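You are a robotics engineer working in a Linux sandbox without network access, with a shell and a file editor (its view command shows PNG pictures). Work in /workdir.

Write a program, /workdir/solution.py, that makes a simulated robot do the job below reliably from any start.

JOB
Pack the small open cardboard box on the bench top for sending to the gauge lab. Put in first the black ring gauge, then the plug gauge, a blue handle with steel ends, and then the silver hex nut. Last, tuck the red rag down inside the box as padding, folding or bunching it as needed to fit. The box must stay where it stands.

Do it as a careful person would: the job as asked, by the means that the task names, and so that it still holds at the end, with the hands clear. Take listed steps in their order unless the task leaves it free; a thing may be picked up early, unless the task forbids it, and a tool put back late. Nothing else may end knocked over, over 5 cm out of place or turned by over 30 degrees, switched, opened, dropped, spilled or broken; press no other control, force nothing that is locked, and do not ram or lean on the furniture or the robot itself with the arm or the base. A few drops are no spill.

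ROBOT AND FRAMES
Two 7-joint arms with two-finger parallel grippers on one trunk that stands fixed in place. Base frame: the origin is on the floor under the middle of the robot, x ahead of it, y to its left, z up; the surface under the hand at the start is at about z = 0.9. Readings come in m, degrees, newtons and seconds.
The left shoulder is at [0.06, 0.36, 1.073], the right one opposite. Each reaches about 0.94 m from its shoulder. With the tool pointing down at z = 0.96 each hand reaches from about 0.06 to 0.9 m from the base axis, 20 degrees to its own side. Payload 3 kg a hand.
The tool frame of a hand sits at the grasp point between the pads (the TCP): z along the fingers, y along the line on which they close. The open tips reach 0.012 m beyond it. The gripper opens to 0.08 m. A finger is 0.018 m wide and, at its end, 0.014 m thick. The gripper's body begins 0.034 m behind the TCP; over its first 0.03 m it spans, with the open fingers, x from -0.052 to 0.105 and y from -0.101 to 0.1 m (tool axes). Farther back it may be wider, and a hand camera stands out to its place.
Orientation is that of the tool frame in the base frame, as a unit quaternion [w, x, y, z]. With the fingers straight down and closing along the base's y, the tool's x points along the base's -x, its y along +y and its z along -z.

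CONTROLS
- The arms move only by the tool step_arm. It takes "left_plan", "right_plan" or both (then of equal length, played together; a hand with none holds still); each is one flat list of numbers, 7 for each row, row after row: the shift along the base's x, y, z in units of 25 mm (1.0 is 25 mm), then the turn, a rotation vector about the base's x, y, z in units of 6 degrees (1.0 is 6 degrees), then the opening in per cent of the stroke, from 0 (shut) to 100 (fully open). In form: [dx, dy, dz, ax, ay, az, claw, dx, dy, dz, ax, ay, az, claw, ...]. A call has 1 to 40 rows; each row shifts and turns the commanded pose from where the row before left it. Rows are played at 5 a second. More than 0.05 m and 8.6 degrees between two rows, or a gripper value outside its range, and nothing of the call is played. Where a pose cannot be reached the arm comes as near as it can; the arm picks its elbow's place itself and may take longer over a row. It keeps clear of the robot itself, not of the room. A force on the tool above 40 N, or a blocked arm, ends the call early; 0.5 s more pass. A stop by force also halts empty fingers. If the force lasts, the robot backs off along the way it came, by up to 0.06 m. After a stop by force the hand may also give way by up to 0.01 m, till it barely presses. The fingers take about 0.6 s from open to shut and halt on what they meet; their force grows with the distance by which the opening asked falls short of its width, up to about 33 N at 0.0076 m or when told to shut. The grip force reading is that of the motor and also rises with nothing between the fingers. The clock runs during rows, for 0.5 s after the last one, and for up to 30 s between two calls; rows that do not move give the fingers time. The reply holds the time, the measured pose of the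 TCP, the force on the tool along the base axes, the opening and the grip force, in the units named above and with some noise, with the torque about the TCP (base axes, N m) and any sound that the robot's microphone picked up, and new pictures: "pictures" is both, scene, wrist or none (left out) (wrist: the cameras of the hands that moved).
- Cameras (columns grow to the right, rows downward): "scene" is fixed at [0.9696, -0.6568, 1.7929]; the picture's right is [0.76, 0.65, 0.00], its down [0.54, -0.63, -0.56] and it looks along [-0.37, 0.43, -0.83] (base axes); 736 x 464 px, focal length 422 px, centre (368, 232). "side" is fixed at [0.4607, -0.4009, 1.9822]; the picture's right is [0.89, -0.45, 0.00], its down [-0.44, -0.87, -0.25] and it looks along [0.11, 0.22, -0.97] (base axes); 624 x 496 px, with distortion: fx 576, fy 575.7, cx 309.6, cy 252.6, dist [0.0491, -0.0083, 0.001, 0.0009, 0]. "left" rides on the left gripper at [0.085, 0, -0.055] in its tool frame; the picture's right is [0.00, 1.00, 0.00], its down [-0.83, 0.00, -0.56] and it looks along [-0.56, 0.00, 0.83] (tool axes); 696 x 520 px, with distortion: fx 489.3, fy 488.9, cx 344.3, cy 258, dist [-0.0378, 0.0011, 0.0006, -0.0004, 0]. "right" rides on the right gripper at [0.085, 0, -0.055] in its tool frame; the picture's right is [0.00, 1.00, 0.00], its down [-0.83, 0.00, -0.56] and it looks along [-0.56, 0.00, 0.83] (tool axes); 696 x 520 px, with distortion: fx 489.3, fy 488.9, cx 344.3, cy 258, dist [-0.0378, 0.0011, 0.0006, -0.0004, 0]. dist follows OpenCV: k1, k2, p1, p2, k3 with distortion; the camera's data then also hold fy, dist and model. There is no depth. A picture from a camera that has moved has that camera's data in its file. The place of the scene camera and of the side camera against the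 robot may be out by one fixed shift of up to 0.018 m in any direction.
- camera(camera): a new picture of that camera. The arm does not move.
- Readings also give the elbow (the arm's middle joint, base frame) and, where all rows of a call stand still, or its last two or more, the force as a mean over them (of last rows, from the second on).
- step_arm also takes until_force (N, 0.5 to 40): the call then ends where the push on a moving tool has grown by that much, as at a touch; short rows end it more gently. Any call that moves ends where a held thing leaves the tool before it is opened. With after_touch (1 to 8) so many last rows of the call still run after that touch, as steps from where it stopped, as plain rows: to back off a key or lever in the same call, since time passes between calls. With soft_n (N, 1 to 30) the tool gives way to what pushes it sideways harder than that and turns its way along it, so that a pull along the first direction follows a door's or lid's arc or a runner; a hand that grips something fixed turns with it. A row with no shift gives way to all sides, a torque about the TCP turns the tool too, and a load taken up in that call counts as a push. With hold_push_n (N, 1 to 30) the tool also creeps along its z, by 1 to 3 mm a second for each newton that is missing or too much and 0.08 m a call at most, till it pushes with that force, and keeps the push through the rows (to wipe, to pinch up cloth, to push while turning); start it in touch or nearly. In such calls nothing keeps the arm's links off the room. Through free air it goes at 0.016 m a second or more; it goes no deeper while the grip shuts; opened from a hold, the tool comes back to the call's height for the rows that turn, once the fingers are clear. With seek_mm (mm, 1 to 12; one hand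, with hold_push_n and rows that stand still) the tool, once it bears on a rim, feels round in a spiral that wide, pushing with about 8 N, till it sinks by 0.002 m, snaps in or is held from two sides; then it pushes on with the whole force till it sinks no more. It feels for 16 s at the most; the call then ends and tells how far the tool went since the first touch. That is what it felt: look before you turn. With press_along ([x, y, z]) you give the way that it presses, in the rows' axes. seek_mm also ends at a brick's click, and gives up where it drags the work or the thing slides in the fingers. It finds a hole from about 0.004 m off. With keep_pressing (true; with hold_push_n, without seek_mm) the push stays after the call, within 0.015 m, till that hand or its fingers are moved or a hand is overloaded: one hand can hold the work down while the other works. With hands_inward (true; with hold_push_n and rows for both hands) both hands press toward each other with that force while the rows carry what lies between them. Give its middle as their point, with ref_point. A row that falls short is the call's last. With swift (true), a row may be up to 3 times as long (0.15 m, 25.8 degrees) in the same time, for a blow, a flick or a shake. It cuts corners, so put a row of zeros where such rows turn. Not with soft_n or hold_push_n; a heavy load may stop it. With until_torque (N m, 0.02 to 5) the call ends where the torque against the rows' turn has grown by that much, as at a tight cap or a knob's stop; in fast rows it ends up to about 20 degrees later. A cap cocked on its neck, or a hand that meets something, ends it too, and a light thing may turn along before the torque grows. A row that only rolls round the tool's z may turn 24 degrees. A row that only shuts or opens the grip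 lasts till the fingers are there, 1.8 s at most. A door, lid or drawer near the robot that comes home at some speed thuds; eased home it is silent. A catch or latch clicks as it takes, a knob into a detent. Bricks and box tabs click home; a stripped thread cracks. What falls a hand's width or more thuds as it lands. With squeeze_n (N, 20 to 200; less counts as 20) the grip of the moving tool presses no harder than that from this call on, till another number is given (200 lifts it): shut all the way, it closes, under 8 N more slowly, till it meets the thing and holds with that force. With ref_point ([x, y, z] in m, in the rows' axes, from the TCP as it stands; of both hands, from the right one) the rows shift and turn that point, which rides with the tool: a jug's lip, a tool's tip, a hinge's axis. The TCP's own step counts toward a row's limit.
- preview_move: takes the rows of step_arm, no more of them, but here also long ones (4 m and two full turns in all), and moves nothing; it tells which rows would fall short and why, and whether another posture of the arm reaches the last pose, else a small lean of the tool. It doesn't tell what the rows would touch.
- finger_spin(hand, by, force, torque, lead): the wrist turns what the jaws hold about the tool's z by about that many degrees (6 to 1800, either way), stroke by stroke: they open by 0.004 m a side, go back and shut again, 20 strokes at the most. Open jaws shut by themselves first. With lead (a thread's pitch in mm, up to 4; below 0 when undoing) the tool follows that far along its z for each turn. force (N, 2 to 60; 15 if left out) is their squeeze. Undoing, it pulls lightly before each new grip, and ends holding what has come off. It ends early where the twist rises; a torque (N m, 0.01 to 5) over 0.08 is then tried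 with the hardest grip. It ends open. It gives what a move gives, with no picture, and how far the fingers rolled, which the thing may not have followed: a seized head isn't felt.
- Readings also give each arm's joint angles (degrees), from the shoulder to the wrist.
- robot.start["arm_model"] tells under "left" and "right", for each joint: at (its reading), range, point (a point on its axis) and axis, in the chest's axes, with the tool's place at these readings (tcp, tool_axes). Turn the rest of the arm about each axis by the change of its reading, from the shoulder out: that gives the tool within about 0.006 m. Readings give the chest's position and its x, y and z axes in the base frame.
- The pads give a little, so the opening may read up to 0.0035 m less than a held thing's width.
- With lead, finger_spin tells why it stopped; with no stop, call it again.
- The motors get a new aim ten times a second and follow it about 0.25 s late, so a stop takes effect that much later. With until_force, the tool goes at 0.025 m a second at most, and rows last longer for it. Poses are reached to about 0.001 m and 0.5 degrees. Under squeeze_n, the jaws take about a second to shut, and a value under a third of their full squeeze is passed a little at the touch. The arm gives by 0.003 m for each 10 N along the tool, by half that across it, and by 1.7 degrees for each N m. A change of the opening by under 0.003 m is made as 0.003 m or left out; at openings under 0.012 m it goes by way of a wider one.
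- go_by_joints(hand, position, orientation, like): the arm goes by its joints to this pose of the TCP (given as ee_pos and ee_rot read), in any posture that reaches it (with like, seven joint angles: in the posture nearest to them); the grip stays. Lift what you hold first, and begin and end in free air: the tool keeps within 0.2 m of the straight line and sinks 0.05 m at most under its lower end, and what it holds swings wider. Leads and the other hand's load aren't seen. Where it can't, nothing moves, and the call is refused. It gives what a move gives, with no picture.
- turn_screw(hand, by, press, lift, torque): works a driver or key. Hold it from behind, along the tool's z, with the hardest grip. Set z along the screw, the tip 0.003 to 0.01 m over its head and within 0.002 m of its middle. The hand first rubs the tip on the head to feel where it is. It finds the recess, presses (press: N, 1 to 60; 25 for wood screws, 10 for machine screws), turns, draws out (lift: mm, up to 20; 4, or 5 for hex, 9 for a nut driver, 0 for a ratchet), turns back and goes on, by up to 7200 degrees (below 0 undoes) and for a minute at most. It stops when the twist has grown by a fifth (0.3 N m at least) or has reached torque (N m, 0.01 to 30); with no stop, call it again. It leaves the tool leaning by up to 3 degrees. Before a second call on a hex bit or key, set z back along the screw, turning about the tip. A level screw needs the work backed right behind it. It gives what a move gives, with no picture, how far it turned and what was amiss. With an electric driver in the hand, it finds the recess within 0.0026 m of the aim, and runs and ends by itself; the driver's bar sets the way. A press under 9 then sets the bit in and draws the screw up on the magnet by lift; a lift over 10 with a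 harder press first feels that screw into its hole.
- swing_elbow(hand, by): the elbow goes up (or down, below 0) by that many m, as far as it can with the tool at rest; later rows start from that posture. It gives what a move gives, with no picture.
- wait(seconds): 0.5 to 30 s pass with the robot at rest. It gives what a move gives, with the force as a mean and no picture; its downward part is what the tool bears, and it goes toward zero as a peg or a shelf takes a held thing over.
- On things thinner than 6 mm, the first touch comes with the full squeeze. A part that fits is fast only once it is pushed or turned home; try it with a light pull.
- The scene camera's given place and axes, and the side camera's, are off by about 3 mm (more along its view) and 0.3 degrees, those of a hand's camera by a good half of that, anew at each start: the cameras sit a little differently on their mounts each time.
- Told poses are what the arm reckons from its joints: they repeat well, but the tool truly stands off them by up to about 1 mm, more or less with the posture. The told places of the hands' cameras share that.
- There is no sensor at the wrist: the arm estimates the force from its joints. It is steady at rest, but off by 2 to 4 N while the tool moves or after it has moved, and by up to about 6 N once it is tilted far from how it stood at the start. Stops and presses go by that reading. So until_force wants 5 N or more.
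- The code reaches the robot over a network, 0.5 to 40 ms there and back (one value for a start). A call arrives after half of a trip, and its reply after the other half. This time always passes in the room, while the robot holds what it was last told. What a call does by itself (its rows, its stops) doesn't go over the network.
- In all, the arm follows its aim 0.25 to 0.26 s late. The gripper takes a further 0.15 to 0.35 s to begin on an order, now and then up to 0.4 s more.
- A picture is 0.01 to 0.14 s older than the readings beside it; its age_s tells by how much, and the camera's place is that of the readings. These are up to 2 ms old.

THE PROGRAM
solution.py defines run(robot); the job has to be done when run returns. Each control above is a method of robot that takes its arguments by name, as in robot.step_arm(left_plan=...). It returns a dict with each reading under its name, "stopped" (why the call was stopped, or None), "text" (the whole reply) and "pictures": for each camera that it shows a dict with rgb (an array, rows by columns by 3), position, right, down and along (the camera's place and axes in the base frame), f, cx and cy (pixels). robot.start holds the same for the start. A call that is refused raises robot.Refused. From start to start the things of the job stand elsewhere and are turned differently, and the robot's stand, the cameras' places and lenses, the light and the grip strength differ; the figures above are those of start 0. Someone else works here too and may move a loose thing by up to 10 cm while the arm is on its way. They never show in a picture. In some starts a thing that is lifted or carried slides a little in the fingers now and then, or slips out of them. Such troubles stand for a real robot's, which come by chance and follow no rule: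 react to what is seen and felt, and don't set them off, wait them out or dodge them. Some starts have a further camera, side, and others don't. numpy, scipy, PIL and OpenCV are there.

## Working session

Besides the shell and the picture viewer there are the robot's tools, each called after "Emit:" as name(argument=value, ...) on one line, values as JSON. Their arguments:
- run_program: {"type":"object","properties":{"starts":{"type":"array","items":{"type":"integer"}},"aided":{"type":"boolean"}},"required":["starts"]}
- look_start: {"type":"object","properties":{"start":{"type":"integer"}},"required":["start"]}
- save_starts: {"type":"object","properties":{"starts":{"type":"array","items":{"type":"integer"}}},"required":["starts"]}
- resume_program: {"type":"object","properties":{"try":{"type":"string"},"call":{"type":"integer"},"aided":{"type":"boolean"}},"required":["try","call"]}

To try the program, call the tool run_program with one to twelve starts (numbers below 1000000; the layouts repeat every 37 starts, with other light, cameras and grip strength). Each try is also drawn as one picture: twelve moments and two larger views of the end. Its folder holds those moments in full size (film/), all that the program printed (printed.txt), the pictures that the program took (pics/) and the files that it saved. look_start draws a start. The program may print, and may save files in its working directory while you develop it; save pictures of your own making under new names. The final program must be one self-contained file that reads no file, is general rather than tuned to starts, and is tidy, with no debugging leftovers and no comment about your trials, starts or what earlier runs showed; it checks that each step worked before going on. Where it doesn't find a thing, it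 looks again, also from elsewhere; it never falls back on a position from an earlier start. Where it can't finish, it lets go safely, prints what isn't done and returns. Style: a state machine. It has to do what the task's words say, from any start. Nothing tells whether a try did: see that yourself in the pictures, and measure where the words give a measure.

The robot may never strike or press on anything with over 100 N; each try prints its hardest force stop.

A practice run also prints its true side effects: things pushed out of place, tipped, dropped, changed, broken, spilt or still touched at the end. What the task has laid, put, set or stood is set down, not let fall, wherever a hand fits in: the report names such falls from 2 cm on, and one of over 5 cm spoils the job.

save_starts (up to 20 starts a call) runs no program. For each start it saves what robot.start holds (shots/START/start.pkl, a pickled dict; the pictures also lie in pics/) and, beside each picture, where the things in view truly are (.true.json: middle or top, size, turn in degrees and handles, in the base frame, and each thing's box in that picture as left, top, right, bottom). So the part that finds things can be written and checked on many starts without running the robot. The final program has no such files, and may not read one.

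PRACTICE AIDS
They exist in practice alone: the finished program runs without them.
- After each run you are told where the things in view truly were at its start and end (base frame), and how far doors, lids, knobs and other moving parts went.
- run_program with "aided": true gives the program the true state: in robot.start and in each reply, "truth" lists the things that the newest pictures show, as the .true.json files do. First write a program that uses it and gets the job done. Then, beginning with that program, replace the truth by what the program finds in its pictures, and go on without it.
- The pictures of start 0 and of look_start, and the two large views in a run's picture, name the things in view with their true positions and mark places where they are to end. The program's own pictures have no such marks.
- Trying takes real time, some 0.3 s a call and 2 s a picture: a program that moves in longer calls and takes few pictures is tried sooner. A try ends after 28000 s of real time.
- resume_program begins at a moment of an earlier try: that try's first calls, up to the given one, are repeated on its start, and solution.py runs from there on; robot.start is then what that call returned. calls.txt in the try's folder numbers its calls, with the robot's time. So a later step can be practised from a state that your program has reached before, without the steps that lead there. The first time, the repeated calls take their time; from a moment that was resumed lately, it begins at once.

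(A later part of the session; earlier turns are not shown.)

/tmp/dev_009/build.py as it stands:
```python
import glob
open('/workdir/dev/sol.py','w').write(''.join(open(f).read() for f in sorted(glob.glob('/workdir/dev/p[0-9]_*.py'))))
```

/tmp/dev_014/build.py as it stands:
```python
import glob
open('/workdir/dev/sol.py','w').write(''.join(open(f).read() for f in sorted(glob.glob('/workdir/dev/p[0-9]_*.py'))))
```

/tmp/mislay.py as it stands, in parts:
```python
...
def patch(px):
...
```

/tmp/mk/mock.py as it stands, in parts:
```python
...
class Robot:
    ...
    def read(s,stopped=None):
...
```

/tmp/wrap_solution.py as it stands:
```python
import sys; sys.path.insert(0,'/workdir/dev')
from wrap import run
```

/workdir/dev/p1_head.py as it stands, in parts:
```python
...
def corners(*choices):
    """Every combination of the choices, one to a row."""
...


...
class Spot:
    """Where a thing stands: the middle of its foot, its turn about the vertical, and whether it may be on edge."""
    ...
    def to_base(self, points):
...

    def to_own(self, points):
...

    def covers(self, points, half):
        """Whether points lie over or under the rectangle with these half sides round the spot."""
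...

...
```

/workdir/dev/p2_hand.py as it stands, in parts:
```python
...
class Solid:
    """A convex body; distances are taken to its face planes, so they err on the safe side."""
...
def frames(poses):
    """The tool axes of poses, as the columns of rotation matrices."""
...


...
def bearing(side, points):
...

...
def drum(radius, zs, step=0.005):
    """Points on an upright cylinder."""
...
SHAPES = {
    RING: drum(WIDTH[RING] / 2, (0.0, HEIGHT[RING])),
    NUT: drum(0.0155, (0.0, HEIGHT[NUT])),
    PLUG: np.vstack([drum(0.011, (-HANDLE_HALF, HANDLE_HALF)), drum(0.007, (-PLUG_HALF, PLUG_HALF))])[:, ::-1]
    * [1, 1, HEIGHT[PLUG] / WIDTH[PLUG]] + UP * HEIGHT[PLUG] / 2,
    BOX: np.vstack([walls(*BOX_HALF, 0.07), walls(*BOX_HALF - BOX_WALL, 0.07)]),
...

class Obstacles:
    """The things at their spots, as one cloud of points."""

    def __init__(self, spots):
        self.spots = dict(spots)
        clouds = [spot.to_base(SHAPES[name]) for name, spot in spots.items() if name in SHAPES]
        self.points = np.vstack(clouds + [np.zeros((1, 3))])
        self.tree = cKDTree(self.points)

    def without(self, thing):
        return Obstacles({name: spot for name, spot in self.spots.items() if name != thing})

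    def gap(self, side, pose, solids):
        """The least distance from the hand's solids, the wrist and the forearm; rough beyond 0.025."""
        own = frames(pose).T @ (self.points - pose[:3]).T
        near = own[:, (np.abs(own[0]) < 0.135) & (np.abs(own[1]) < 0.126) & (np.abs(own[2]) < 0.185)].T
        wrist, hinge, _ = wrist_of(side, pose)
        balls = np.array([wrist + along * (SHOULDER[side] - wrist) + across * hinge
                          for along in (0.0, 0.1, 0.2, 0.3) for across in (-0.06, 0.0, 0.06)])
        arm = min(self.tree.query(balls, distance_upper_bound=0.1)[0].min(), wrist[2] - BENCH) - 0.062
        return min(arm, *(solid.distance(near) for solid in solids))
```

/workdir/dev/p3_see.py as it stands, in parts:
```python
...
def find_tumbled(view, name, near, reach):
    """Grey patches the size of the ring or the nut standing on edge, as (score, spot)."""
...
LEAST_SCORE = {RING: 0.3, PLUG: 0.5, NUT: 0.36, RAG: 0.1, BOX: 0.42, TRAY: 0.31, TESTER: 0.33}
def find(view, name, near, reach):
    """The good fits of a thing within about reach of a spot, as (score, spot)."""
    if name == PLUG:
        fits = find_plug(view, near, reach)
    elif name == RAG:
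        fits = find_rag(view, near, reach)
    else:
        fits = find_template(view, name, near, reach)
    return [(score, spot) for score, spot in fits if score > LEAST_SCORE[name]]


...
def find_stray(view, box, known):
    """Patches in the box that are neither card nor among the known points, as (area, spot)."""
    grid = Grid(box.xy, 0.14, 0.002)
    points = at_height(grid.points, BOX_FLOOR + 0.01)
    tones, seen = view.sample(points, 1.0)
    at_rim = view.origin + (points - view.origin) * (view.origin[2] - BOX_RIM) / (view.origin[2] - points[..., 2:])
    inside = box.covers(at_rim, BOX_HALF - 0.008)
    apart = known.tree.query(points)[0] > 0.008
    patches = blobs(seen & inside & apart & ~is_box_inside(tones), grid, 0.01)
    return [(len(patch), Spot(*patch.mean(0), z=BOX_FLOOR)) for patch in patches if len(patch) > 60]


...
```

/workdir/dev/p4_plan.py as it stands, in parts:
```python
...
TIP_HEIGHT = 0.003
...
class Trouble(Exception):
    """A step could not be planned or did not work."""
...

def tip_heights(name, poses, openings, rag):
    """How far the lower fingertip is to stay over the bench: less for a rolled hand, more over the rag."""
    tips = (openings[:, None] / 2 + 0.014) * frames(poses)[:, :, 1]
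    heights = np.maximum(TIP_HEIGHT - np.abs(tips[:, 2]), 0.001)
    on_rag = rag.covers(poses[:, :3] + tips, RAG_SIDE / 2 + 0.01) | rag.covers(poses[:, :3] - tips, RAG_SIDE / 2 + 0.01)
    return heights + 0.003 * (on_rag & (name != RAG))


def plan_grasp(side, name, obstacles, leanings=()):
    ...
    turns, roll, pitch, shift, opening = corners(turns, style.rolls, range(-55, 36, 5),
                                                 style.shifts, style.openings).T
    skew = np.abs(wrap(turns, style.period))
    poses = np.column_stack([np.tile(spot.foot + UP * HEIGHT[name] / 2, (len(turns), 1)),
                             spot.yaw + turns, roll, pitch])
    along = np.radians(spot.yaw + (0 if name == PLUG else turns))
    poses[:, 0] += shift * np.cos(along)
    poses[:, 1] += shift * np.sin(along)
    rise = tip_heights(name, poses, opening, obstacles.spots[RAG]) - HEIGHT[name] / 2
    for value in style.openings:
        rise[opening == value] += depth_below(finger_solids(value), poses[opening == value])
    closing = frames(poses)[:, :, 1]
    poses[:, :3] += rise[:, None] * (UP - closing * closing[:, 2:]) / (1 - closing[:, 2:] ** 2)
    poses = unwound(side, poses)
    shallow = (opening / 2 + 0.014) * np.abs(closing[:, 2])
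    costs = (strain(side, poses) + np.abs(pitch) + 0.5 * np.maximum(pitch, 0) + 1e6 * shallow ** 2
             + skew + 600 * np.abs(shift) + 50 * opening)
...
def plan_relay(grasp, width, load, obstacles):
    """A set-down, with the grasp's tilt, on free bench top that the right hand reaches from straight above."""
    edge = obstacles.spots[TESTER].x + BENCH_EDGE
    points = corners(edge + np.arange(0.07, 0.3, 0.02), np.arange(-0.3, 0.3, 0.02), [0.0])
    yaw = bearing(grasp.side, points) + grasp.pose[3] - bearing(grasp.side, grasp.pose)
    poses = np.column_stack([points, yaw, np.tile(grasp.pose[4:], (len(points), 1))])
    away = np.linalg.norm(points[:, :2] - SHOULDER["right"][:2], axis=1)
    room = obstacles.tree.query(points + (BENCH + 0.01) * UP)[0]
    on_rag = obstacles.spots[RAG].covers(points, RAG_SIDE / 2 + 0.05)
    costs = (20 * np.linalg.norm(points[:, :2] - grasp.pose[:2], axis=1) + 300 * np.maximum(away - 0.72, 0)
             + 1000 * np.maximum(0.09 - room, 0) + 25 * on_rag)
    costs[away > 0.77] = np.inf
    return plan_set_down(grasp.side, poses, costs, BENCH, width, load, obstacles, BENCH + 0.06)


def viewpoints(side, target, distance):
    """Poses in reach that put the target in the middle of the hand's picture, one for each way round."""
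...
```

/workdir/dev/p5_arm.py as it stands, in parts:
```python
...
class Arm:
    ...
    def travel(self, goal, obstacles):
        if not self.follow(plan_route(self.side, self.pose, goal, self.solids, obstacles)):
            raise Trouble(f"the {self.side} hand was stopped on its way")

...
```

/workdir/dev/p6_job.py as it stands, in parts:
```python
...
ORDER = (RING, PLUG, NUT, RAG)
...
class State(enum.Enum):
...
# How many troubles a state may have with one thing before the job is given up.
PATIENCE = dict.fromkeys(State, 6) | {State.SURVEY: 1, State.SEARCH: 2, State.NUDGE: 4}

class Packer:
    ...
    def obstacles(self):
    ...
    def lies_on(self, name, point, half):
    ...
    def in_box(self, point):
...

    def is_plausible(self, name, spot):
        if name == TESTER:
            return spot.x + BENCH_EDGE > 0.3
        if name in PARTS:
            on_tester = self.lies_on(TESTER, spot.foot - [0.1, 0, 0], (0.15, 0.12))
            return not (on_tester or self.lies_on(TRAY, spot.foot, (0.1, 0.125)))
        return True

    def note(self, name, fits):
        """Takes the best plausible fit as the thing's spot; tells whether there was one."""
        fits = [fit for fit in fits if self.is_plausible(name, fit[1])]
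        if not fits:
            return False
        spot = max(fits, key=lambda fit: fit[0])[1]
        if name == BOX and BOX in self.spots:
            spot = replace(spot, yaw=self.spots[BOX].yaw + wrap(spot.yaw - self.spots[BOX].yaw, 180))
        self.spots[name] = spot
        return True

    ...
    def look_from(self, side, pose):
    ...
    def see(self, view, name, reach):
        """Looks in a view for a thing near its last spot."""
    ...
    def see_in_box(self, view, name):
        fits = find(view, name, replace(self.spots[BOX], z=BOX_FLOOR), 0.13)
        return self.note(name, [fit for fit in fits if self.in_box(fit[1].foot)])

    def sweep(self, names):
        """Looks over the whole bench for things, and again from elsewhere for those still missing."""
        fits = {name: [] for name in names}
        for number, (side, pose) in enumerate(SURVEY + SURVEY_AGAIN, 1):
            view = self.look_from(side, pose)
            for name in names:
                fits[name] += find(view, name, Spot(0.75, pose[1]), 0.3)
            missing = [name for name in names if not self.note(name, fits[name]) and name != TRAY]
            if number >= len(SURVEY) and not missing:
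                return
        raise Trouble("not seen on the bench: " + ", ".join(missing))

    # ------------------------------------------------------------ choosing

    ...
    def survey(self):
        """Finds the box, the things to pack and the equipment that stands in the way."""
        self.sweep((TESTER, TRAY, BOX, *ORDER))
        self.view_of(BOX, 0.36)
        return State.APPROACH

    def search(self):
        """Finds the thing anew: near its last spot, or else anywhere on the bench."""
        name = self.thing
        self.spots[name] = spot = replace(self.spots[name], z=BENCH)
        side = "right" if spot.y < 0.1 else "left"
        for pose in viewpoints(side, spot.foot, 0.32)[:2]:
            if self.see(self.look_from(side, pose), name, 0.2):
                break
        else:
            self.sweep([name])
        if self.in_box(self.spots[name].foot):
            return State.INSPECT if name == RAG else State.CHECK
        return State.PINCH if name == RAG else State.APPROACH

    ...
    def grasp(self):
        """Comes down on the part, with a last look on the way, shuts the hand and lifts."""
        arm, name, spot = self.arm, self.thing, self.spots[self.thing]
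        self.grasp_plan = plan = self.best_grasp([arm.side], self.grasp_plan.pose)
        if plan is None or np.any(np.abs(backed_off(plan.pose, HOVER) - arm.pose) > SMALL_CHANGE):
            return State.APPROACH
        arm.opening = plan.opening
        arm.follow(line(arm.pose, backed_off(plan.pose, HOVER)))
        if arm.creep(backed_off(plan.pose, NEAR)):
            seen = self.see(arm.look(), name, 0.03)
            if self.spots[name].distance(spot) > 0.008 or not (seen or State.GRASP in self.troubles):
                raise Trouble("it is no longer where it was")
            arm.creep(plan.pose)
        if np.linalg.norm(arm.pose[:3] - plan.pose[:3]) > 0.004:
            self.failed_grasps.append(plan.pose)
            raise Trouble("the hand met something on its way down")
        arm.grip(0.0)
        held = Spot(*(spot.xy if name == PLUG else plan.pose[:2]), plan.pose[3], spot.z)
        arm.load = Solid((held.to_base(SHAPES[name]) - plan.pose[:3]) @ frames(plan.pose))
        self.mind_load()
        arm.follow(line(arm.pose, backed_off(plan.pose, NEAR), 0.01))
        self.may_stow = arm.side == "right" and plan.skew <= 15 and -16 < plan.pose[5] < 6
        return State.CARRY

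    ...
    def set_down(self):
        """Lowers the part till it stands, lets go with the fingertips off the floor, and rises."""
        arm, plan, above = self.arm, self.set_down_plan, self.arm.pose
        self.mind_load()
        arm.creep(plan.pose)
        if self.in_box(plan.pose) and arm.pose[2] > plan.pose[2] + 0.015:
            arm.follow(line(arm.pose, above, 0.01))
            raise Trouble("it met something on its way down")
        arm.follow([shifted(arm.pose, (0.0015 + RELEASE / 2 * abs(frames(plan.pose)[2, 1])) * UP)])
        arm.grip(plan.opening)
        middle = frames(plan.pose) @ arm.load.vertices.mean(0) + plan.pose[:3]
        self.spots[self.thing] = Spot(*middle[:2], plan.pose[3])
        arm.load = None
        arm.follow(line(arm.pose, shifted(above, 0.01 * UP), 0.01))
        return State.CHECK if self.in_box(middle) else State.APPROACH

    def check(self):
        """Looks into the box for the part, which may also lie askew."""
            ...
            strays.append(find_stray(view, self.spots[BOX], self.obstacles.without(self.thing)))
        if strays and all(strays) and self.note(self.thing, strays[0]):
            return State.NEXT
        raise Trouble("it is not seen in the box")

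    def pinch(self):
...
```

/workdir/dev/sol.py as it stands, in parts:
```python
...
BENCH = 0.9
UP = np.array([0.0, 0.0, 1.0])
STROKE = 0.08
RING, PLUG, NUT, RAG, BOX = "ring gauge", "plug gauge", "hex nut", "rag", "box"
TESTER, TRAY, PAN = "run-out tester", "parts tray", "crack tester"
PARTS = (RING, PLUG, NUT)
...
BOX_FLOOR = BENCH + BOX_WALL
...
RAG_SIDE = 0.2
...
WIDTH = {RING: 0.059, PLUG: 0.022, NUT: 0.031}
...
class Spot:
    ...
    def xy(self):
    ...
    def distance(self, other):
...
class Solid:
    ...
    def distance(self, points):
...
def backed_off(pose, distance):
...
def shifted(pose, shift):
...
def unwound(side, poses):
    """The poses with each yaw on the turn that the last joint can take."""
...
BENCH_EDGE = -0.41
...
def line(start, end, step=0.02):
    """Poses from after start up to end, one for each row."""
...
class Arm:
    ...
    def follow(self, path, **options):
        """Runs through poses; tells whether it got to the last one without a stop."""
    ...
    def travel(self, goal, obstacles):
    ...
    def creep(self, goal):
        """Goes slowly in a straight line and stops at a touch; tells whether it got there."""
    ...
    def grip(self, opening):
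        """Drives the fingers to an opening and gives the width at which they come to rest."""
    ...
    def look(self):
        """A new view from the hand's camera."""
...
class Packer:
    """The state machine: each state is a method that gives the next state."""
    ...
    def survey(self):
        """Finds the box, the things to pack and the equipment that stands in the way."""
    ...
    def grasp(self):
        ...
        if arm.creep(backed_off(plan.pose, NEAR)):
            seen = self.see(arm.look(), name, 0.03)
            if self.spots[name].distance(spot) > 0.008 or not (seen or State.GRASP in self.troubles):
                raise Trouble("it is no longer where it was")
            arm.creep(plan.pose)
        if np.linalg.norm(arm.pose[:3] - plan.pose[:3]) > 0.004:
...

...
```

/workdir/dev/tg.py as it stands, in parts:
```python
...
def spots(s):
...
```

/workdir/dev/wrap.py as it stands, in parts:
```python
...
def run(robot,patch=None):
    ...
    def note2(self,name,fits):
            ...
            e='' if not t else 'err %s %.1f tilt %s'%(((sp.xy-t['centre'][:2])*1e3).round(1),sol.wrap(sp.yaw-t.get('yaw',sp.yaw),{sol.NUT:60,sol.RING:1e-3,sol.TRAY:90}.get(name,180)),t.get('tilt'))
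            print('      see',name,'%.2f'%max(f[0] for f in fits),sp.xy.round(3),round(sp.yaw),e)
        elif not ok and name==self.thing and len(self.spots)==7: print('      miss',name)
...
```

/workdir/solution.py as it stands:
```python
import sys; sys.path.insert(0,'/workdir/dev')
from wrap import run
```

```bash
cd /workdir/dev; python - <<'E'
def sub(f,a,b,c=1):
    s=open(f).read(); assert s.count(a)>=1,(f,a); open(f,'w').write(s.replace(a,b,c))
sub('p3_see.py','''    return [(score, spot) for score, spot in fits if score > LEAST_SCORE[name]]
''','''    fits = [(score, spot) for score, spot in fits if score > LEAST_SCORE[name]]
    return fits + (find_tumbled(view, name, near, reach) if near.tumbled else [])
''')
sub('p3_see.py','Spot(*patch.mean(0), z=BOX_FLOOR))','Spot(*patch.mean(0), z=BOX_FLOOR, tumbled=True))')
sub('p3_see.py','''    return [(len(patch), Spot(*patch.mean(0), z=BOX_FLOOR, tumbled=True)) for patch in patches if len(patch) > 60]''','''    return [(len(patch), Spot(*patch.mean(0), 0.0, BOX_FLOOR, True)) for patch in patches if len(patch) > 60]''')
sub('p2_hand.py','''class Obstacles:''','''def points_of(name, spot):
    """Points on a thing at its spot. A tumbled part is given the room that it needs on edge."""
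    return spot.to_base(drum(WIDTH[name] / 2, (0.0, WIDTH[name])) if spot.tumbled else SHAPES[name])


class Obstacles:''')
sub('p2_hand.py','clouds = [spot.to_base(SHAPES[name]) for name','clouds = [points_of(name, spot) for name')
sub('p2_hand.py','''    def without(self, thing):
        return Obstacles({name: spot for name, spot in self.spots.items() if name != thing})
''','''    def without(self, *things):
        return Obstacles({name: spot for name, spot in self.spots.items() if name not in things})
''')
f='p4_plan.py'
sub(f,'''def tip_heights(name, poses, openings, rag):
    """How far the lower fingertip is to stay over the bench: less for a rolled hand, more over the rag."""
    tips = (openings[:, None] / 2 + 0.014) * frames(poses)[:, :, 1]
    heights = np.maximum(TIP_HEIGHT - np.abs(tips[:, 2]), 0.001)
    on_rag = rag.covers(poses[:, :3] + tips, RAG_SIDE / 2 + 0.01) | rag.covers(poses[:, :3] - tips, RAG_SIDE / 2 + 0.01)
    return heights + 0.003 * (on_rag & (name != RAG))
''','''def tip_heights(name, poses, openings, spots):
    """How far the lower fingertip is to stay over the bench: less for a rolled hand, more over the rag."""
    tips = (openings[:, None] / 2 + 0.014) * frames(poses)[:, :, 1]
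    height = WIDTH[name] / 2 - 0.011 if spots[name].tumbled else TIP_HEIGHT
    on_rag = spots[RAG].covers(poses[:, :3] + [tips, -tips], RAG_SIDE / 2 + 0.01).any(0) & (name != RAG)
    return np.maximum(height - np.abs(tips[:, 2]), 0.001) + 0.003 * on_rag
''')
sub(f,'tip_heights(name, poses, opening, obstacles.spots[RAG])','tip_heights(name, poses, opening, obstacles.spots)')
sub(f,'''    points = corners(edge + np.arange(0.07, 0.3, 0.02), np.arange(-0.3, 0.3, 0.02), [0.0])
    yaw = bearing(grasp.side, points) + grasp.pose[3] - bearing(grasp.side, grasp.pose)
''','''    choices = corners(edge + np.arange(0.07, 0.3, 0.02), np.arange(-0.3, 0.3, 0.02), [0.0], range(-90, 91, 30))
    points, swing = choices[:, :3], choices[:, 3]
    yaw = bearing(grasp.side, points) + grasp.pose[3] - bearing(grasp.side, grasp.pose) + swing
''')
sub(f,'+ 1000 * np.maximum(0.09 - room, 0) + 25 * on_rag)','+ 1000 * np.maximum(0.09 - room, 0) + 25 * on_rag + 0.1 * np.abs(swing))')
f='p6_job.py'
sub(f,'''        if name in PARTS:
            on_tester''','''        if spot.tumbled and not self.in_box(spot.foot):
            apart = Obstacles(self.spots).without(name, BOX).tree.query(spot.foot + 0.02 * UP)[0] > 0.03
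            return apart and self.lies_on(TESTER, spot.foot + [0.2, 0.3, 0], (0.22, 0.55))
        if name in PARTS:
            on_tester''')
sub(f,'''    def sweep(self, names):''','''    def sweep(self, names, tumbled=False):''')
sub(f,'Spot(0.75, pose[1]), 0.3)','Spot(0.75, pose[1], tumbled=tumbled), 0.3)')
sub(f,'''        self.spots[name] = spot = replace(self.spots[name], z=BENCH)
        side = "right" if spot.y < 0.1 else "left"
        for pose in viewpoints(side, spot.foot, 0.32)[:2]:
            if self.see(self.look_from(side, pose), name, 0.2):
                break
        else:
            self.sweep([name])
''','''        near = Spot(*self.spots[name].xy, tumbled=name in (RING, NUT))
        side = "right" if near.y < 0.1 else "left"
        views = [self.look_from(side, pose) for pose in viewpoints(side, near.foot, 0.32)[:2]]
        if not self.note(name, [fit for view in views for fit in find(view, name, near, 0.2)]):
            self.sweep([name], near.tumbled)
''')
sub(f,'''        held = Spot(*(spot.xy if name == PLUG else plan.pose[:2]), plan.pose[3], spot.z)
        arm.load = Solid((held.to_base(SHAPES[name]) - plan.pose[:3]) @ frames(plan.pose))
''','''        held = Spot(*(spot.xy if name == PLUG else plan.pose[:2]), plan.pose[3], spot.z, spot.tumbled)
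        arm.load = Solid((points_of(name, held) - plan.pose[:3]) @ frames(plan.pose))
''')
sub(f,'self.spots[self.thing] = Spot(*middle[:2], plan.pose[3])','self.spots[self.thing] = Spot(*middle[:2], plan.pose[3], tumbled=self.spots[self.thing].tumbled)')
sub(f,'fits = find(view, name, replace(self.spots[BOX], z=BOX_FLOOR), 0.13)','fits = find(view, name, replace(self.spots[BOX], z=BOX_FLOOR), 0.13)')
sub('p5_arm.py','''            raise Trouble(f"the {self.side} hand was stopped on its way")''','''            raise Trouble(f"the {self.side} hand was stopped on its way ({self.reading['stopped']})")''')
sub('wrap.py',"sp.xy.round(3),round(sp.yaw),e)","sp.xy.round(3),round(sp.yaw),e,'TUMBLED'*sp.tumbled)")
E
python build.py; pkill -f mock.py; python mock.py 183,15; grep "FAIL\|\[" /tmp/m3.txt | cut -c1-250; wc -l /tmp/m3.txt
```

```text
183 ok 44 t10 
sur app gra car set app gra car set rec sea app gra car set rec sea app gra car set che nex app gra car set che nex app gra car set app gra car set che nex pin lay ins nex fin
['ring gauge: it is not between the fingers', 'ring gauge: it is not between the fingers']
{'run-out tester': (np.float64(1.0), np.float64(0.08), 0), 'parts tray': (np.float64(0.73), np.float64(0.3), 0), 'box': (np.float64(0.764), np.float64(-0.499), 29), 'ring gauge': (np.float64(0.718), np.float64(-0.5), -61), 'plug gauge': (np.float64(0.805), np.float64(-0.477), 119), 'hex nut': (np.float64(0.755), np.float64(-0.548), 119), 'rag': (np.float64(0.782), np.float64(-0.53), 28)}
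15 ok 49 t10 ['hex nut: no hand can take it where it lies']
sur app gra car set che nex app gra car set app gra car set che nex app rec sea app gra app gra car set app gra car set rec sea app gra car set rec sea app gra car set che nex pin lay ins nex fin
['hex nut: no hand can take it where it lies', 'hex nut: it is not between the fingers', 'hex nut: it is not between the fingers']
{'run-out tester': (np.float64(1.0), np.float64(0.08), 0), 'parts tray': (np.float64(0.73), np.float64(0.3), 0), 'box': (np.float64(0.77), np.float64(-0.576), 259), 'ring gauge': (np.float64(0.799), np.float64(-0.541), 168), 'plug gauge': (np.float64(0.76), np.float64(-0.624), -11), 'hex nut': (np.float64(0.739), np.float64(-0.533), -12), 'rag': (np.float64(0.736), np.float64(-0.569), 79)}
183 FAIL 45 t9 ['hex nut: there is no room to set it down', 'not packed: hex nut, rag']
88 /tmp/m3.txt
```

```bash
cd /workdir/dev; python - <<'E'
def sub(f,a,b,c=1):
    s=open(f).read(); assert s.count(a)>=1,(f,a); open(f,'w').write(s.replace(a,b,c))
f='p6_job.py'
s=open(f).read()
a=s.index('    def is_plausible('); b=s.index('    def note(')
s=s[:a]+'''    def is_plausible(self, name, spot):
        """Rules out look-alikes on the floor, in the tray, on the testers and on the other parts."""
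        if name == TESTER:
            return spot.x + BENCH_EDGE > 0.3
        if spot.tumbled:
            x, y, _ = self.spots[TESTER].to_own(spot.foot)
            room = Obstacles(self.spots).without(name, BOX).tree.query(spot.foot + 0.02 * UP)[0]
            return BENCH_EDGE < x < 0.02 and -0.85 < y < 0.25 and room > 0.03
        if name in PARTS:
            on_tester = self.lies_on(TESTER, spot.foot - [0.1, 0, 0], (0.15, 0.12))
            return not (on_tester or self.lies_on(TRAY, spot.foot, (0.1, 0.125)))
        return True

'''+s[b:]
open(f,'w').write(s)
sub(f,'''        """Looks over the whole bench for things, and again from elsewhere for those still missing."""''','''        """Looks over the whole bench for things, and again from elsewhere if need be; gives those not found."""''')
sub(f,'''                return
        raise Trouble("not seen on the bench: " + ", ".join(missing))
''','''                break
        return missing
''')
sub(f,'''        self.sweep((TESTER, TRAY, BOX, *ORDER))
''','''        missing = self.sweep((TESTER, TRAY, BOX, *ORDER))
        if missing:
            raise Trouble("not seen on the bench: " + ", ".join(missing))
''')
sub(f,'''        """Finds the thing anew: near its last spot, or else anywhere on the bench."""''','''        """Finds the thing anew: near its last spot, else anywhere on the bench, else in the box."""''')
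sub(f,'''        if not self.note(name, [fit for view in views for fit in find(view, name, near, 0.2)]):
            self.sweep([name], near.tumbled)
        if self.in_box(self.spots[name].foot):
''','''        found = self.note(name, [fit for view in views for fit in find(view, name, near, 0.2)])
        if (not found and self.sweep([name], near.tumbled)) or self.in_box(self.spots[name].foot):
''')
sub(f,'''        if strays and all(strays) and self.note(self.thing, strays[0]):
            return State.NEXT
        raise Trouble("it is not seen in the box")
''','''        if not strays or not all(strays):
            raise Trouble("it is not seen in the box")
        self.spots[self.thing] = max(strays[0], key=lambda stray: stray[0])[1]
        return State.NEXT
''')
sub(f,'{State.SURVEY: 1, State.SEARCH: 2, State.NUDGE: 4}','{State.SURVEY: 1, State.CHECK: 3, State.INSPECT: 3, State.NUDGE: 4}')
E
python build.py; python mock.py 0 3
```

```text
0 ok 44 t10 
1 ok 34 t9 
2 ok 32 t9 
```

Emit:
run_program(starts=[153,148], aided=true)

```text
start 153: the program ran to its end; ended at 446 s after 163 calls; force stops 0; side effects: none; picture: runs/021_start153/film.png
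truly, at the start (base frame, m): ring gauge middle [0.905, 0.101, 0.91], turned 175.0 degrees; shipping box middle [0.724, -0.603, 0.935], turned 169.0 degrees; plug gauge middle [0.753, 0.108, 0.91], turned -26.0 degrees; hex nut middle [0.874, 0.226, 0.907], turned -107.0 degrees; shop rag middle [0.783, -0.252, 0.901], its own corners [[0.67, -0.163, 0.901], [0.692, -0.359, 0.901], [0.889, -0.338, 0.901], [0.867, -0.142, 0.901]], 100% lying open; shaft middle [0.732, 0.216, 0.915], turned -91.0 degrees; shaft middle [0.728, 0.273, 0.915], turned -90.0 degrees; shaft middle [0.729, 0.327, 0.915], turned -90.0 degrees
truly, at the end (base frame, m): ring gauge middle [0.762, -0.634, 0.914], turned 174.0 degrees; shipping box middle [0.724, -0.603, 0.935], turned 169.0 degrees; plug gauge middle [0.672, -0.597, 0.914], turned -103.0 degrees; hex nut middle [0.767, -0.582, 0.911], turned 79.0 degrees; shop rag middle [0.733, -0.588, 0.922], its own corners [[0.82, -0.646, 0.907], [0.646, -0.617, 0.905], [0.64, -0.608, 0.905], [0.812, -0.647, 0.921]], 50% lying open; shaft middle [0.73, 0.383, 0.915], turned -90.0 degrees; shaft middle [0.729, 0.327, 0.915], turned -90.0 degrees; parts tray middle [0.73, 0.3, 0.912], turned -90.0 degrees; shaft middle [0.728, 0.273, 0.915], turned -90.0 degrees
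truly, parts that move: run-out tester crank turns from 0 (shut) to 360 (open) degrees: 0 at the start, 0 to 0 on the way, 0 at the end; run-out tester front roller turns from 0 (shut) to 360 (open) degrees: 0 at the start, 0 to 0 on the way, 0 at the end; run-out tester dial plunger slides from 0 (shut) to 6 (open) mm: -0 at the start, -0 to -0 on the way, -0 at the end; run-out tester rear roller turns from 0 (shut) to 360 (open) degrees: 0 at the start, 0 to 0 on the way, 0 at the end; wipes drawer slides from 0 (shut) to 368 (open) mm: -0 at the start, -0 to -0 on the way, -0 at the end; roughness tester trace button slides from 0 (shut) to 5 (open) mm: -0 at the start, -0 to -0 on the way, -0 at the end; roughness tester power switch turns from 0 (shut) to 70 (open) degrees: 0 at the start, 0 to 0 on the way, 0 at the end; crack tester sprung tail contact slides from 0 (shut) to 7 (open) mm: 0 at the start, 0 to 0 on the way, 0 at the end
['ring gauge: the left hand was stopped on its way (stopped in row 5 (le', 'ring gauge: the left hand was stopped on its way (stopped in row 5 (le'] rag top 0.952 cpu 46

start 148: the program ran to its end; ended at 273 s after 96 calls; force stops 0; side effects: none; picture: runs/021_start148/film.png
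truly, at the start (base frame, m): ring gauge middle [0.688, 0.177, 0.91], turned -78.0 degrees; shipping box middle [0.67, -0.478, 0.935], turned -122.0 degrees; plug gauge middle [0.841, -0.056, 0.91], turned -93.0 degrees; hex nut middle [0.568, 0.102, 0.907], turned 150.0 degrees; shop rag middle [0.682, -0.152, 0.901], its own corners [[0.57, -0.063, 0.901], [0.592, -0.259, 0.901], [0.789, -0.238, 0.901], [0.767, -0.042, 0.901]], 100% lying open; shaft middle [0.632, 0.316, 0.915], turned -91.0 degrees; shaft middle [0.628, 0.373, 0.915], turned -90.0 degrees; parts tray middle [0.63, 0.4, 0.912], turned -90.0 degrees; shaft middle [0.629, 0.427, 0.915], turned -90.0 degrees
truly, at the end (base frame, m): ring gauge middle [0.623, -0.502, 0.914], turned 40.0 degrees; shipping box middle [0.67, -0.478, 0.935], turned -121.0 degrees; plug gauge middle [0.69, -0.449, 0.914], turned -31.0 degrees; hex nut middle [0.672, -0.53, 0.911], turned -152.0 degrees; shop rag middle [0.683, -0.487, 0.923], its own corners [[0.695, -0.374, 0.905], [0.585, -0.525, 0.924], [0.639, -0.57, 0.905], [0.697, -0.404, 0.905]], 52% lying open; shaft middle [0.629, 0.427, 0.915], turned -90.0 degrees; shaft middle [0.63, 0.483, 0.915], turned -90.0 degrees; shaft middle [0.628, 0.373, 0.915], turned -90.0 degrees; parts tray middle [0.63, 0.4, 0.912], turned -90.0 degrees; shaft middle [0.632, 0.316, 0.915], turned -91.0 degrees; pen middle [0.592, -0.7, 0.905], turned -90.0 degrees
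truly, parts that move: run-out tester crank turns from 0 (shut) to 360 (open) degrees: 0 at the start, 0 to 0 on the way, 0 at the end; run-out tester front roller turns from 0 (shut) to 360 (open) degrees: 0 at the start, 0 to 0 on the way, 0 at the end; run-out tester dial plunger slides from 0 (shut) to 6 (open) mm: -0 at the start, -0 to -0 on the way, -0 at the end; run-out tester rear roller turns from 0 (shut) to 360 (open) degrees: 0 at the start, 0 to 0 on the way, 0 at the end; crack tester clamp lever turns from 0 (shut) to 60 (open) degrees: 0 at the start, 0 to 0 on the way, 0 at the end; crack tester bath button slides from 0 (shut) to 5 (open) mm: -0 at the start, -0 to -0 on the way, -0 at the end; crack tester power switch turns from 0 (shut) to 70 (open) degrees: -0 at the start, -0 to -0 on the way, -0 at the end; wipes drawer slides from 0 (shut) to 368 (open) mm: -0 at the start, -0 to -0 on the way, -0 at the end
['hex nut: it is no longer where it was'] rag top 0.955 cpu 35
```

```bash
cd /workdir; cat > /tmp/tumb.py <<'E'
import sys; sys.path.insert(0,'/workdir/dev')
import wrap as W, sol, numpy as np
from sol import *
def patch(px):
    p=Packer(px); p.to_pack=[NUT,RAG]
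    p.spots={BOX:Spot(0.724,-0.603,169),TESTER:Spot(1.0,.08),TRAY:Spot(.73,.3),RAG:Spot(.783,-.252,97),RING:Spot(.759,-.632,0,BOX_FLOOR),PLUG:Spot(.673,-.598,-100,BOX_FLOOR),NUT:Spot(.744,-.477)}
    p.arm.grip(STROKE); p.arm.look()
    p.survey=lambda: State.RECOVER
    p.run()
def run(robot): W.run(robot,patch)
E
cp /tmp/tumb.py solution.py
```

```text
(no output)
```

Emit:
resume_program(try="020_start153", call=147, aided=true)

```text
start 153: the program ran to its end; ended at 495 s after 47 calls; force stops 0; side effects: none; picture: runs/022_start153/film.png
truly, at the start (base frame, m): ring gauge middle [0.905, 0.101, 0.91], turned 175.0 degrees; shipping box middle [0.724, -0.603, 0.935], turned 169.0 degrees; plug gauge middle [0.753, 0.108, 0.91], turned -26.0 degrees; hex nut middle [0.874, 0.226, 0.907], turned -107.0 degrees; shop rag middle [0.783, -0.252, 0.901], its own corners [[0.67, -0.163, 0.901], [0.692, -0.359, 0.901], [0.889, -0.338, 0.901], [0.867, -0.142, 0.901]], 100% lying open; shaft middle [0.732, 0.216, 0.915], turned -91.0 degrees; shaft middle [0.728, 0.273, 0.915], turned -90.0 degrees; shaft middle [0.729, 0.327, 0.915], turned -90.0 degrees
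truly, at the end (base frame, m): ring gauge middle [0.759, -0.632, 0.914], turned 163.0 degrees; shipping box middle [0.724, -0.603, 0.935], turned 169.0 degrees; plug gauge middle [0.673, -0.598, 0.914], turned -100.0 degrees; hex nut middle [0.764, -0.576, 0.92], turned 80.0 degrees; shop rag middle [0.729, -0.596, 0.925], its own corners [[0.813, -0.658, 0.905], [0.666, -0.597, 0.922], [0.628, -0.606, 0.905], [0.804, -0.664, 0.922]], 53% lying open; shaft middle [0.73, 0.383, 0.915], turned -90.0 degrees; shaft middle [0.729, 0.327, 0.915], turned -90.0 degrees; parts tray middle [0.73, 0.3, 0.912], turned -90.0 degrees; shaft middle [0.728, 0.273, 0.915], turned -90.0 degrees
truly, parts that move: run-out tester crank turns from 0 (shut) to 360 (open) degrees: 0 at the start, 0 to 0 on the way, 0 at the end; run-out tester front roller turns from 0 (shut) to 360 (open) degrees: 0 at the start, 0 to 0 on the way, 0 at the end; run-out tester dial plunger slides from 0 (shut) to 6 (open) mm: -0 at the start, -0 to -0 on the way, -0 at the end; run-out tester rear roller turns from 0 (shut) to 360 (open) degrees: 0 at the start, 0 to 0 on the way, 0 at the end; wipes drawer slides from 0 (shut) to 368 (open) mm: -0 at the start, -0 to -0 on the way, -0 at the end; roughness tester trace button slides from 0 (shut) to 5 (open) mm: -0 at the start, -0 to -0 on the way, -0 at the end; roughness tester power switch turns from 0 (shut) to 70 (open) degrees: 0 at the start, 0 to 0 on the way, 0 at the end; crack tester sprung tail contact slides from 0 (shut) to 7 (open) mm: 0 at the start, 0 to 0 on the way, 0 at the end
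[] rag top 0.952 cpu 7
```

```bash
cd /workdir; d=$(ls -d runs/*_start153 | tail -1); echo $d; grep -v "pic" $d/log.txt | cut -c1-140 | head -48 | sed 's/ q \[.*//'
```

```text
runs/022_start153
    1 387.4 r 3  [0.7441, -0.4773, 1.0126] F [1.9, 0.4, -0.3] w 0.0799
RECOVER ['hex nut'] cpu 1
    3 388.8 r 3  [0.7441, -0.4773, 1.0126] F [1.8, 0.5, -0.3] w 0.0799
SEARCH ['hex nut'] cpu 1
    4 392.3 r 15  [0.6895, -0.4679, 1.1281] F [1.3, -0.4, 0.3] w 0.0799
    6 395.7 r 13  [0.7479, -0.4727, 1.134] F [0.5, -0.1, -1.1] w 0.0799
      see hex nut 0.20 [ 0.769 -0.44 ] 90 err [-3.  0.] -22.0 tilt 90 TUMBLED
APPROACH ['hex nut'] cpu 2
      plan_grasp right [0.769, -0.44, 0.916, -90.0, 0.0, 0.0] op 0.054 skew 0.0 c6 gap10.0
    8 402.6 r 25  [0.7685, -0.4407, 1.0083] F [0.0, 0.8, 0.0] w 0.054
      see hex nut 0.20 [ 0.771 -0.438] 103 err [-1.2  1.7] -9.5 tilt 90 TUMBLED
GRASP ['hex nut'] cpu 2
      plan_grasp right [0.771, -0.438, 0.916, -77.471, 0.0, 0.0] op 0.054 skew 0.0 c-2 gap10.0
APPROACH ['hex nut'] cpu 2
      plan_grasp right [0.771, -0.438, 0.916, -77.471, 0.0, 0.0] op 0.054 skew 0.0 c5 gap10.0
    10 404.2 r 4  [0.7706, -0.4383, 1.006] F [1.2, 0.1, 0.2] w 0.054
      see hex nut 0.20 [ 0.771 -0.438] 108 err [-1.2  1.6] -3.6 tilt 90 TUMBLED
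GRASP ['hex nut'] cpu 3
      plan_grasp right [0.771, -0.438, 0.916, -71.565, 0.0, 0.0] op 0.054 skew 0.0 c-7 gap10.0
    12 405.0 r 1  [0.7712, -0.4385, 1.0074] F [1.4, -0.2, -0.3] w 0.054
    13 408.0 r 12 {'until_force': 7.0} [0.771, -0.4382, 0.9503] F [1.9, 0.3, -0.1] w 0.054
      see hex nut 0.20 [ 0.77  -0.434] 111 err [-2.4  6.2] -1.4 tilt 90 TUMBLED
    15 410.0 r 7 {'until_force': 7.0} [0.771, -0.4383, 0.917] F [1.2, -0.5, -0.3] w 0.054
    16 411.7 r 3  [0.7709, -0.4382, 0.9171] F [1.5, -0.1, 0.4] w 0.0151
    17 413.0 r 4  [0.771, -0.439, 0.9515] F [0.3, -0.8, -0.5] w 0.0151
CARRY ['hex nut'] cpu 3
      plan_stow right [0.761, -0.572, 0.924, -101.0, 15.0, 0.0] op 0.027 skew 0.0 c18 gap8.6
    18 416.4 r 10  [0.7606, -0.5716, 1.0116] F [1.5, 0.4, 1.8] w 0.0151
      TRUTH hex nut [0.772, -0.44, 0.916] -> [0.761, -0.575, 1.01] 83.0 105  
SET_DOWN ['hex nut'] cpu 3
    20 420.6 r 18 {'until_force': 7.0} [0.7602, -0.5716, 0.9238] F [2.6, 0.8, 0.5] w 0.0151
    21 421.3 r 1  [0.7603, -0.5716, 0.9274] F [1.6, 0.8, -0.2] w 0.0151
    22 422.8 r 3  [0.7603, -0.5716, 0.9274] F [1.8, 0.7, 0.3] w 0.027
    23 425.4 r 10  [0.7604, -0.571, 1.0215] F [0.1, -0.1, -0.2] w 0.027
CHECK ['hex nut'] cpu 3
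    24 429.3 r 17  [0.6794, -0.588, 1.1094] F [1.4, 0.3, -0.1] w 0.0799
      TRUTH hex nut [0.761, -0.575, 1.01] -> [0.765, -0.575, 0.919] 80.0 90  
      see box 0.85 [ 0.723 -0.603] 169 err [-0.8  0.2] -0.2 tilt 0 
      see ring gauge 0.57 [ 0.758 -0.632] 0 err [-0.8 -0.3] -0.0 tilt 0 
      see plug gauge 0.84 [ 0.673 -0.593] 79 err [-0.1  5.3] -0.6 tilt 0 
      miss hex nut
    26 433.6 r 11  [0.688, -0.6332, 1.1092] F [1.6, 1.7, 0.1] w 0.0799
      see box 0.65 [ 0.724 -0.603] 169 err [-0.2 -0.4] -0.2 tilt 0 
      see ring gauge 0.55 [ 0.758 -0.633] 0 err [-0.7 -0.9] -0.0 tilt 0 
      see plug gauge 0.70 [ 0.674 -0.593] 80 err [1.  5.4] -0.5 tilt 0 
      miss hex nut
NEXT ['hex nut'] cpu 7
PINCH ['rag'] cpu 7
```

```bash
cd /workdir/dev; python - <<'E'
def sub(f,a,b,c=1):
    s=open(f).read(); assert s.count(a)>=1,(f,a); open(f,'w').write(s.replace(a,b,c))
sub('p6_job.py','''            seen = self.see(arm.look(), name, 0.03)
            if self.spots[name].distance(spot) > 0.008 or not (seen or State.GRASP in self.troubles):
''','''            seen = self.see(arm.look(), name, 0.03)
            moved = self.spots[name].distance(spot) > (0.02 if spot.tumbled else 0.008)
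            if moved or not (seen or State.GRASP in self.troubles):
''')
E
python build.py; cat > /tmp/edge.py <<'E'
import sys; sys.path.insert(0,'/workdir/dev')
import wrap as W, sol, numpy as np
from sol import *
def patch(px):
    p=Packer(px); p.survey(); a=p.arm; s=p.spots[RING]
    g=unwound('right',[s.x,s.y,0.918,100,0,-50])
    a.opening=.08; a.travel(backed_off(g,.09),p.obstacles); a.creep(g); a.grip(0)
    a.follow(line(a.pose,shifted(g,[0,0,.1])))
    h=np.array([.66,.03,1.02,60,0,40.]); a.follow(line(a.pose,h)); a.creep(shifted(h,[0,0,-.09])); a.grip(.08); a.follow(line(a.pose,backed_off(a.pose,.1),.01))
    p.spots[RING]=Spot(.62,0.0)
    p.survey=lambda: State.SEARCH
    p.run()
def run(robot): W.run(robot,patch)
E
cp /tmp/edge.py ../solution.py
```

```text
(no output)
```

Emit:
run_program(starts=[11], aided=true)

```text
start 11: the program ran to its end; ended at 466 s after 205 calls; force stops 0; side effects: none; picture: runs/023_start11/film.png
truly, at the start (base frame, m): ring gauge middle [0.627, -0.076, 0.91], turned -76.0 degrees; shipping box middle [0.739, -0.543, 0.935], turned -22.0 degrees; plug gauge middle [0.865, 0.155, 0.91], turned -94.0 degrees; hex nut middle [0.718, 0.113, 0.907], turned -44.0 degrees; shop rag middle [0.783, -0.202, 0.901], its own corners [[0.67, -0.113, 0.901], [0.692, -0.309, 0.901], [0.889, -0.288, 0.901], [0.867, -0.092, 0.901]], 100% lying open; shaft middle [0.732, 0.266, 0.915], turned -91.0 degrees; shaft middle [0.728, 0.323, 0.915], turned -90.0 degrees; parts tray middle [0.73, 0.35, 0.912], turned -90.0 degrees; shaft middle [0.729, 0.377, 0.915], turned -90.0 degrees; shaft middle [0.73, 0.433, 0.915], turned -90.0 degrees; run-out tester front roller middle [1.0, 0.13, 0.97], turned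 to 0.0 degrees (shut 0.0, open 360.0)
truly, at the end (base frame, m): ring gauge middle [0.689, -0.548, 0.914], turned -122.0 degrees; shipping box middle [0.739, -0.543, 0.935], turned -22.0 degrees; plug gauge middle [0.785, -0.557, 0.914], turned 67.0 degrees; hex nut middle [0.724, -0.504, 0.911], turned 131.0 degrees; shop rag middle [0.754, -0.541, 0.921], its own corners [[0.85, -0.552, 0.905], [0.733, -0.533, 0.905], [0.672, -0.59, 0.905], [0.809, -0.622, 0.905]], 53% lying open; shaft middle [0.73, 0.433, 0.915], turned -90.0 degrees; shaft middle [0.729, 0.377, 0.915], turned -90.0 degrees; shaft middle [0.728, 0.323, 0.915], turned -90.0 degrees; parts tray middle [0.73, 0.35, 0.912], turned -90.0 degrees
truly, parts that move: run-out tester front roller turns from 0 (shut) to 360 (open) degrees: 0 at the start, 0 to 0 on the way, 0 at the end; run-out tester crank turns from 0 (shut) to 360 (open) degrees: 0 at the start, 0 to 0 on the way, 0 at the end; run-out tester dial plunger slides from 0 (shut) to 6 (open) mm: -0 at the start, -0 to -0 on the way, -0 at the end; run-out tester rear roller turns from 0 (shut) to 360 (open) degrees: 0 at the start, 0 to 0 on the way, 0 at the end; wipes drawer slides from 0 (shut) to 368 (open) mm: -0 at the start, -0 to -0 on the way, -0 at the end; crack tester clamp lever turns from 0 (shut) to 60 (open) degrees: 0 at the start, 0 to 0 on the way, 0 at the end; roughness tester trace button slides from 0 (shut) to 5 (open) mm: -0 at the start, -0 to -0 on the way, -0 at the end; roughness tester power switch turns from 0 (shut) to 70 (open) degrees: 0 at the start, 0 to 0 on the way, 0 at the end
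['ring gauge: the right hand was stopped on its way (stopped in row 5 (r', 'ring gauge: it is not between the fingers', 'plug gauge: the right hand was stopped on its way (stopped in row 11 (', 'plug gauge: the right hand was stopped on its way (stopped in row 7 (r', 'hex nut: it is not under the hand'] rag top 0.945 cpu 54
```

```bash
cd /workdir; cp /tmp/wrap_solution.py solution.py; d=$(ls -d runs/*_start11 | tail -1); echo $d; sed -n '/^SEARCH/,/^NEXT/p' $d/log.txt | cut -c1-140 | grep -v "^ *[0-9]* [0-9.]* [rl] [0-9]*  \[" | head -48 | sed 's/ q \[.*//'
```

```text
runs/023_start11
SEARCH ['ring gauge'] cpu 25
      TRUTH ring gauge [0.627, -0.076, 0.91] -> [0.666, 0.039, 0.93] -30.0 90  
    25 pic 6
    27 pic 7
      see ring gauge 0.19 [0.661 0.036] 153 err [-5.1 -3.2] -0.0 tilt 90 TUMBLED
APPROACH ['ring gauge'] cpu 26
      plan_grasp left [0.661, 0.036, 0.93, -71.565, 0.0, 0.0] op 0.08 skew 0.0 c24 gap5.5
      plan_grasp right [0.661, 0.036, 0.93, 78.435, 0.0, 0.0] op 0.08 skew 0.0 c24 gap5.5
    29 pic 8
      see ring gauge 0.20 [0.67  0.044] 146 err [4.5 4.8] 0.0 tilt 90 TUMBLED
GRASP ['ring gauge'] cpu 28
      plan_grasp right [0.67, 0.044, 0.93, 80.561, 0.0, 0.0] op 0.08 skew 0.0 c11 gap5.5
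    31 99.2 r 11 {'until_force': 7.0} [0.6706, 0.0433, 0.9664] F [1.5, 0.1, -0.2] w 0.0801
    32 pic 9
      see ring gauge 0.20 [0.673 0.045] 141 err [7.2 5.8] 0.0 tilt 90 TUMBLED
    33 101.4 r 8 {'until_force': 7.0} [0.6704, 0.0439, 0.9302] F [0.1, -1.3, 1.5] w 0.0801
CARRY ['ring gauge'] cpu 29
      plan_stow right [0.691, -0.549, 0.94, 66.8, 12.5, 0.0] op 0.073 skew 0.0 c10 gap10.0
ring gauge: the right hand was stopped on its way (stopped in row 5 (right hand): the held thing left the tool; the commanded pose is now th
RECOVER ['ring gauge'] cpu 29
SEARCH ['ring gauge'] cpu 29
      TRUTH ring gauge [0.666, 0.039, 0.93] -> [0.695, 0.07, 0.91] -104.0 0  
    40 pic 10
    42 pic 11
      see ring gauge 0.57 [0.695 0.068] 0 err [-0.1 -2.5] 0.0 tilt 0 
APPROACH ['ring gauge'] cpu 30
      plan_grasp left [0.695, 0.068, 0.915, -70.0, 0.0, 0.0] op 0.08 skew 0.0 c4 gap9.3
      plan_grasp right [0.695, 0.068, 0.915, 80.0, 0.0, 0.0] op 0.08 skew 0.0 c4 gap9.3
    44 pic 12
      see ring gauge 0.56 [0.695 0.069] 0 err [-0.1 -1. ] 0.0 tilt 0 
GRASP ['ring gauge'] cpu 30
      plan_grasp right [0.695, 0.069, 0.915, 80.0, 0.0, 0.0] op 0.08 skew 0.0 c-11 gap9.3
    46 122.8 r 11 {'until_force': 7.0} [0.6954, 0.0689, 0.9495] F [-0.7, 0.6, 0.5] w 0.0796
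    47 pic 13
      see ring gauge 0.56 [0.695 0.068] 0 err [ 0.4 -1.5] 0.0 tilt 0 
    48 124.8 r 7 {'until_force': 7.0} [0.6947, 0.0685, 0.9156] F [0.2, 2.0, 1.1] w 0.0796
CARRY ['ring gauge'] cpu 31
ring gauge: it is not between the fingers
RECOVER ['ring gauge'] cpu 31
SEARCH ['ring gauge'] cpu 31
      TRUTH hex nut [0.718, 0.113, 0.907] -> [0.789, 0.147, 0.907] -43.0 0  
    55 pic 14
    57 pic 15
      see ring gauge 0.60 [0.696 0.07 ] 0 err [ 0.7 -1. ] 0.0 tilt 0 
APPROACH ['ring gauge'] cpu 31
      plan_grasp left [0.696, 0.07, 0.915, -75.0, 0.0, 0.0] op 0.08 skew 0.0 c5 gap9.3
      plan_grasp right [0.696, 0.07, 0.915, 80.0, 0.0, 0.0] op 0.08 skew 0.0 c4 gap9.3
    59 pic 16
```

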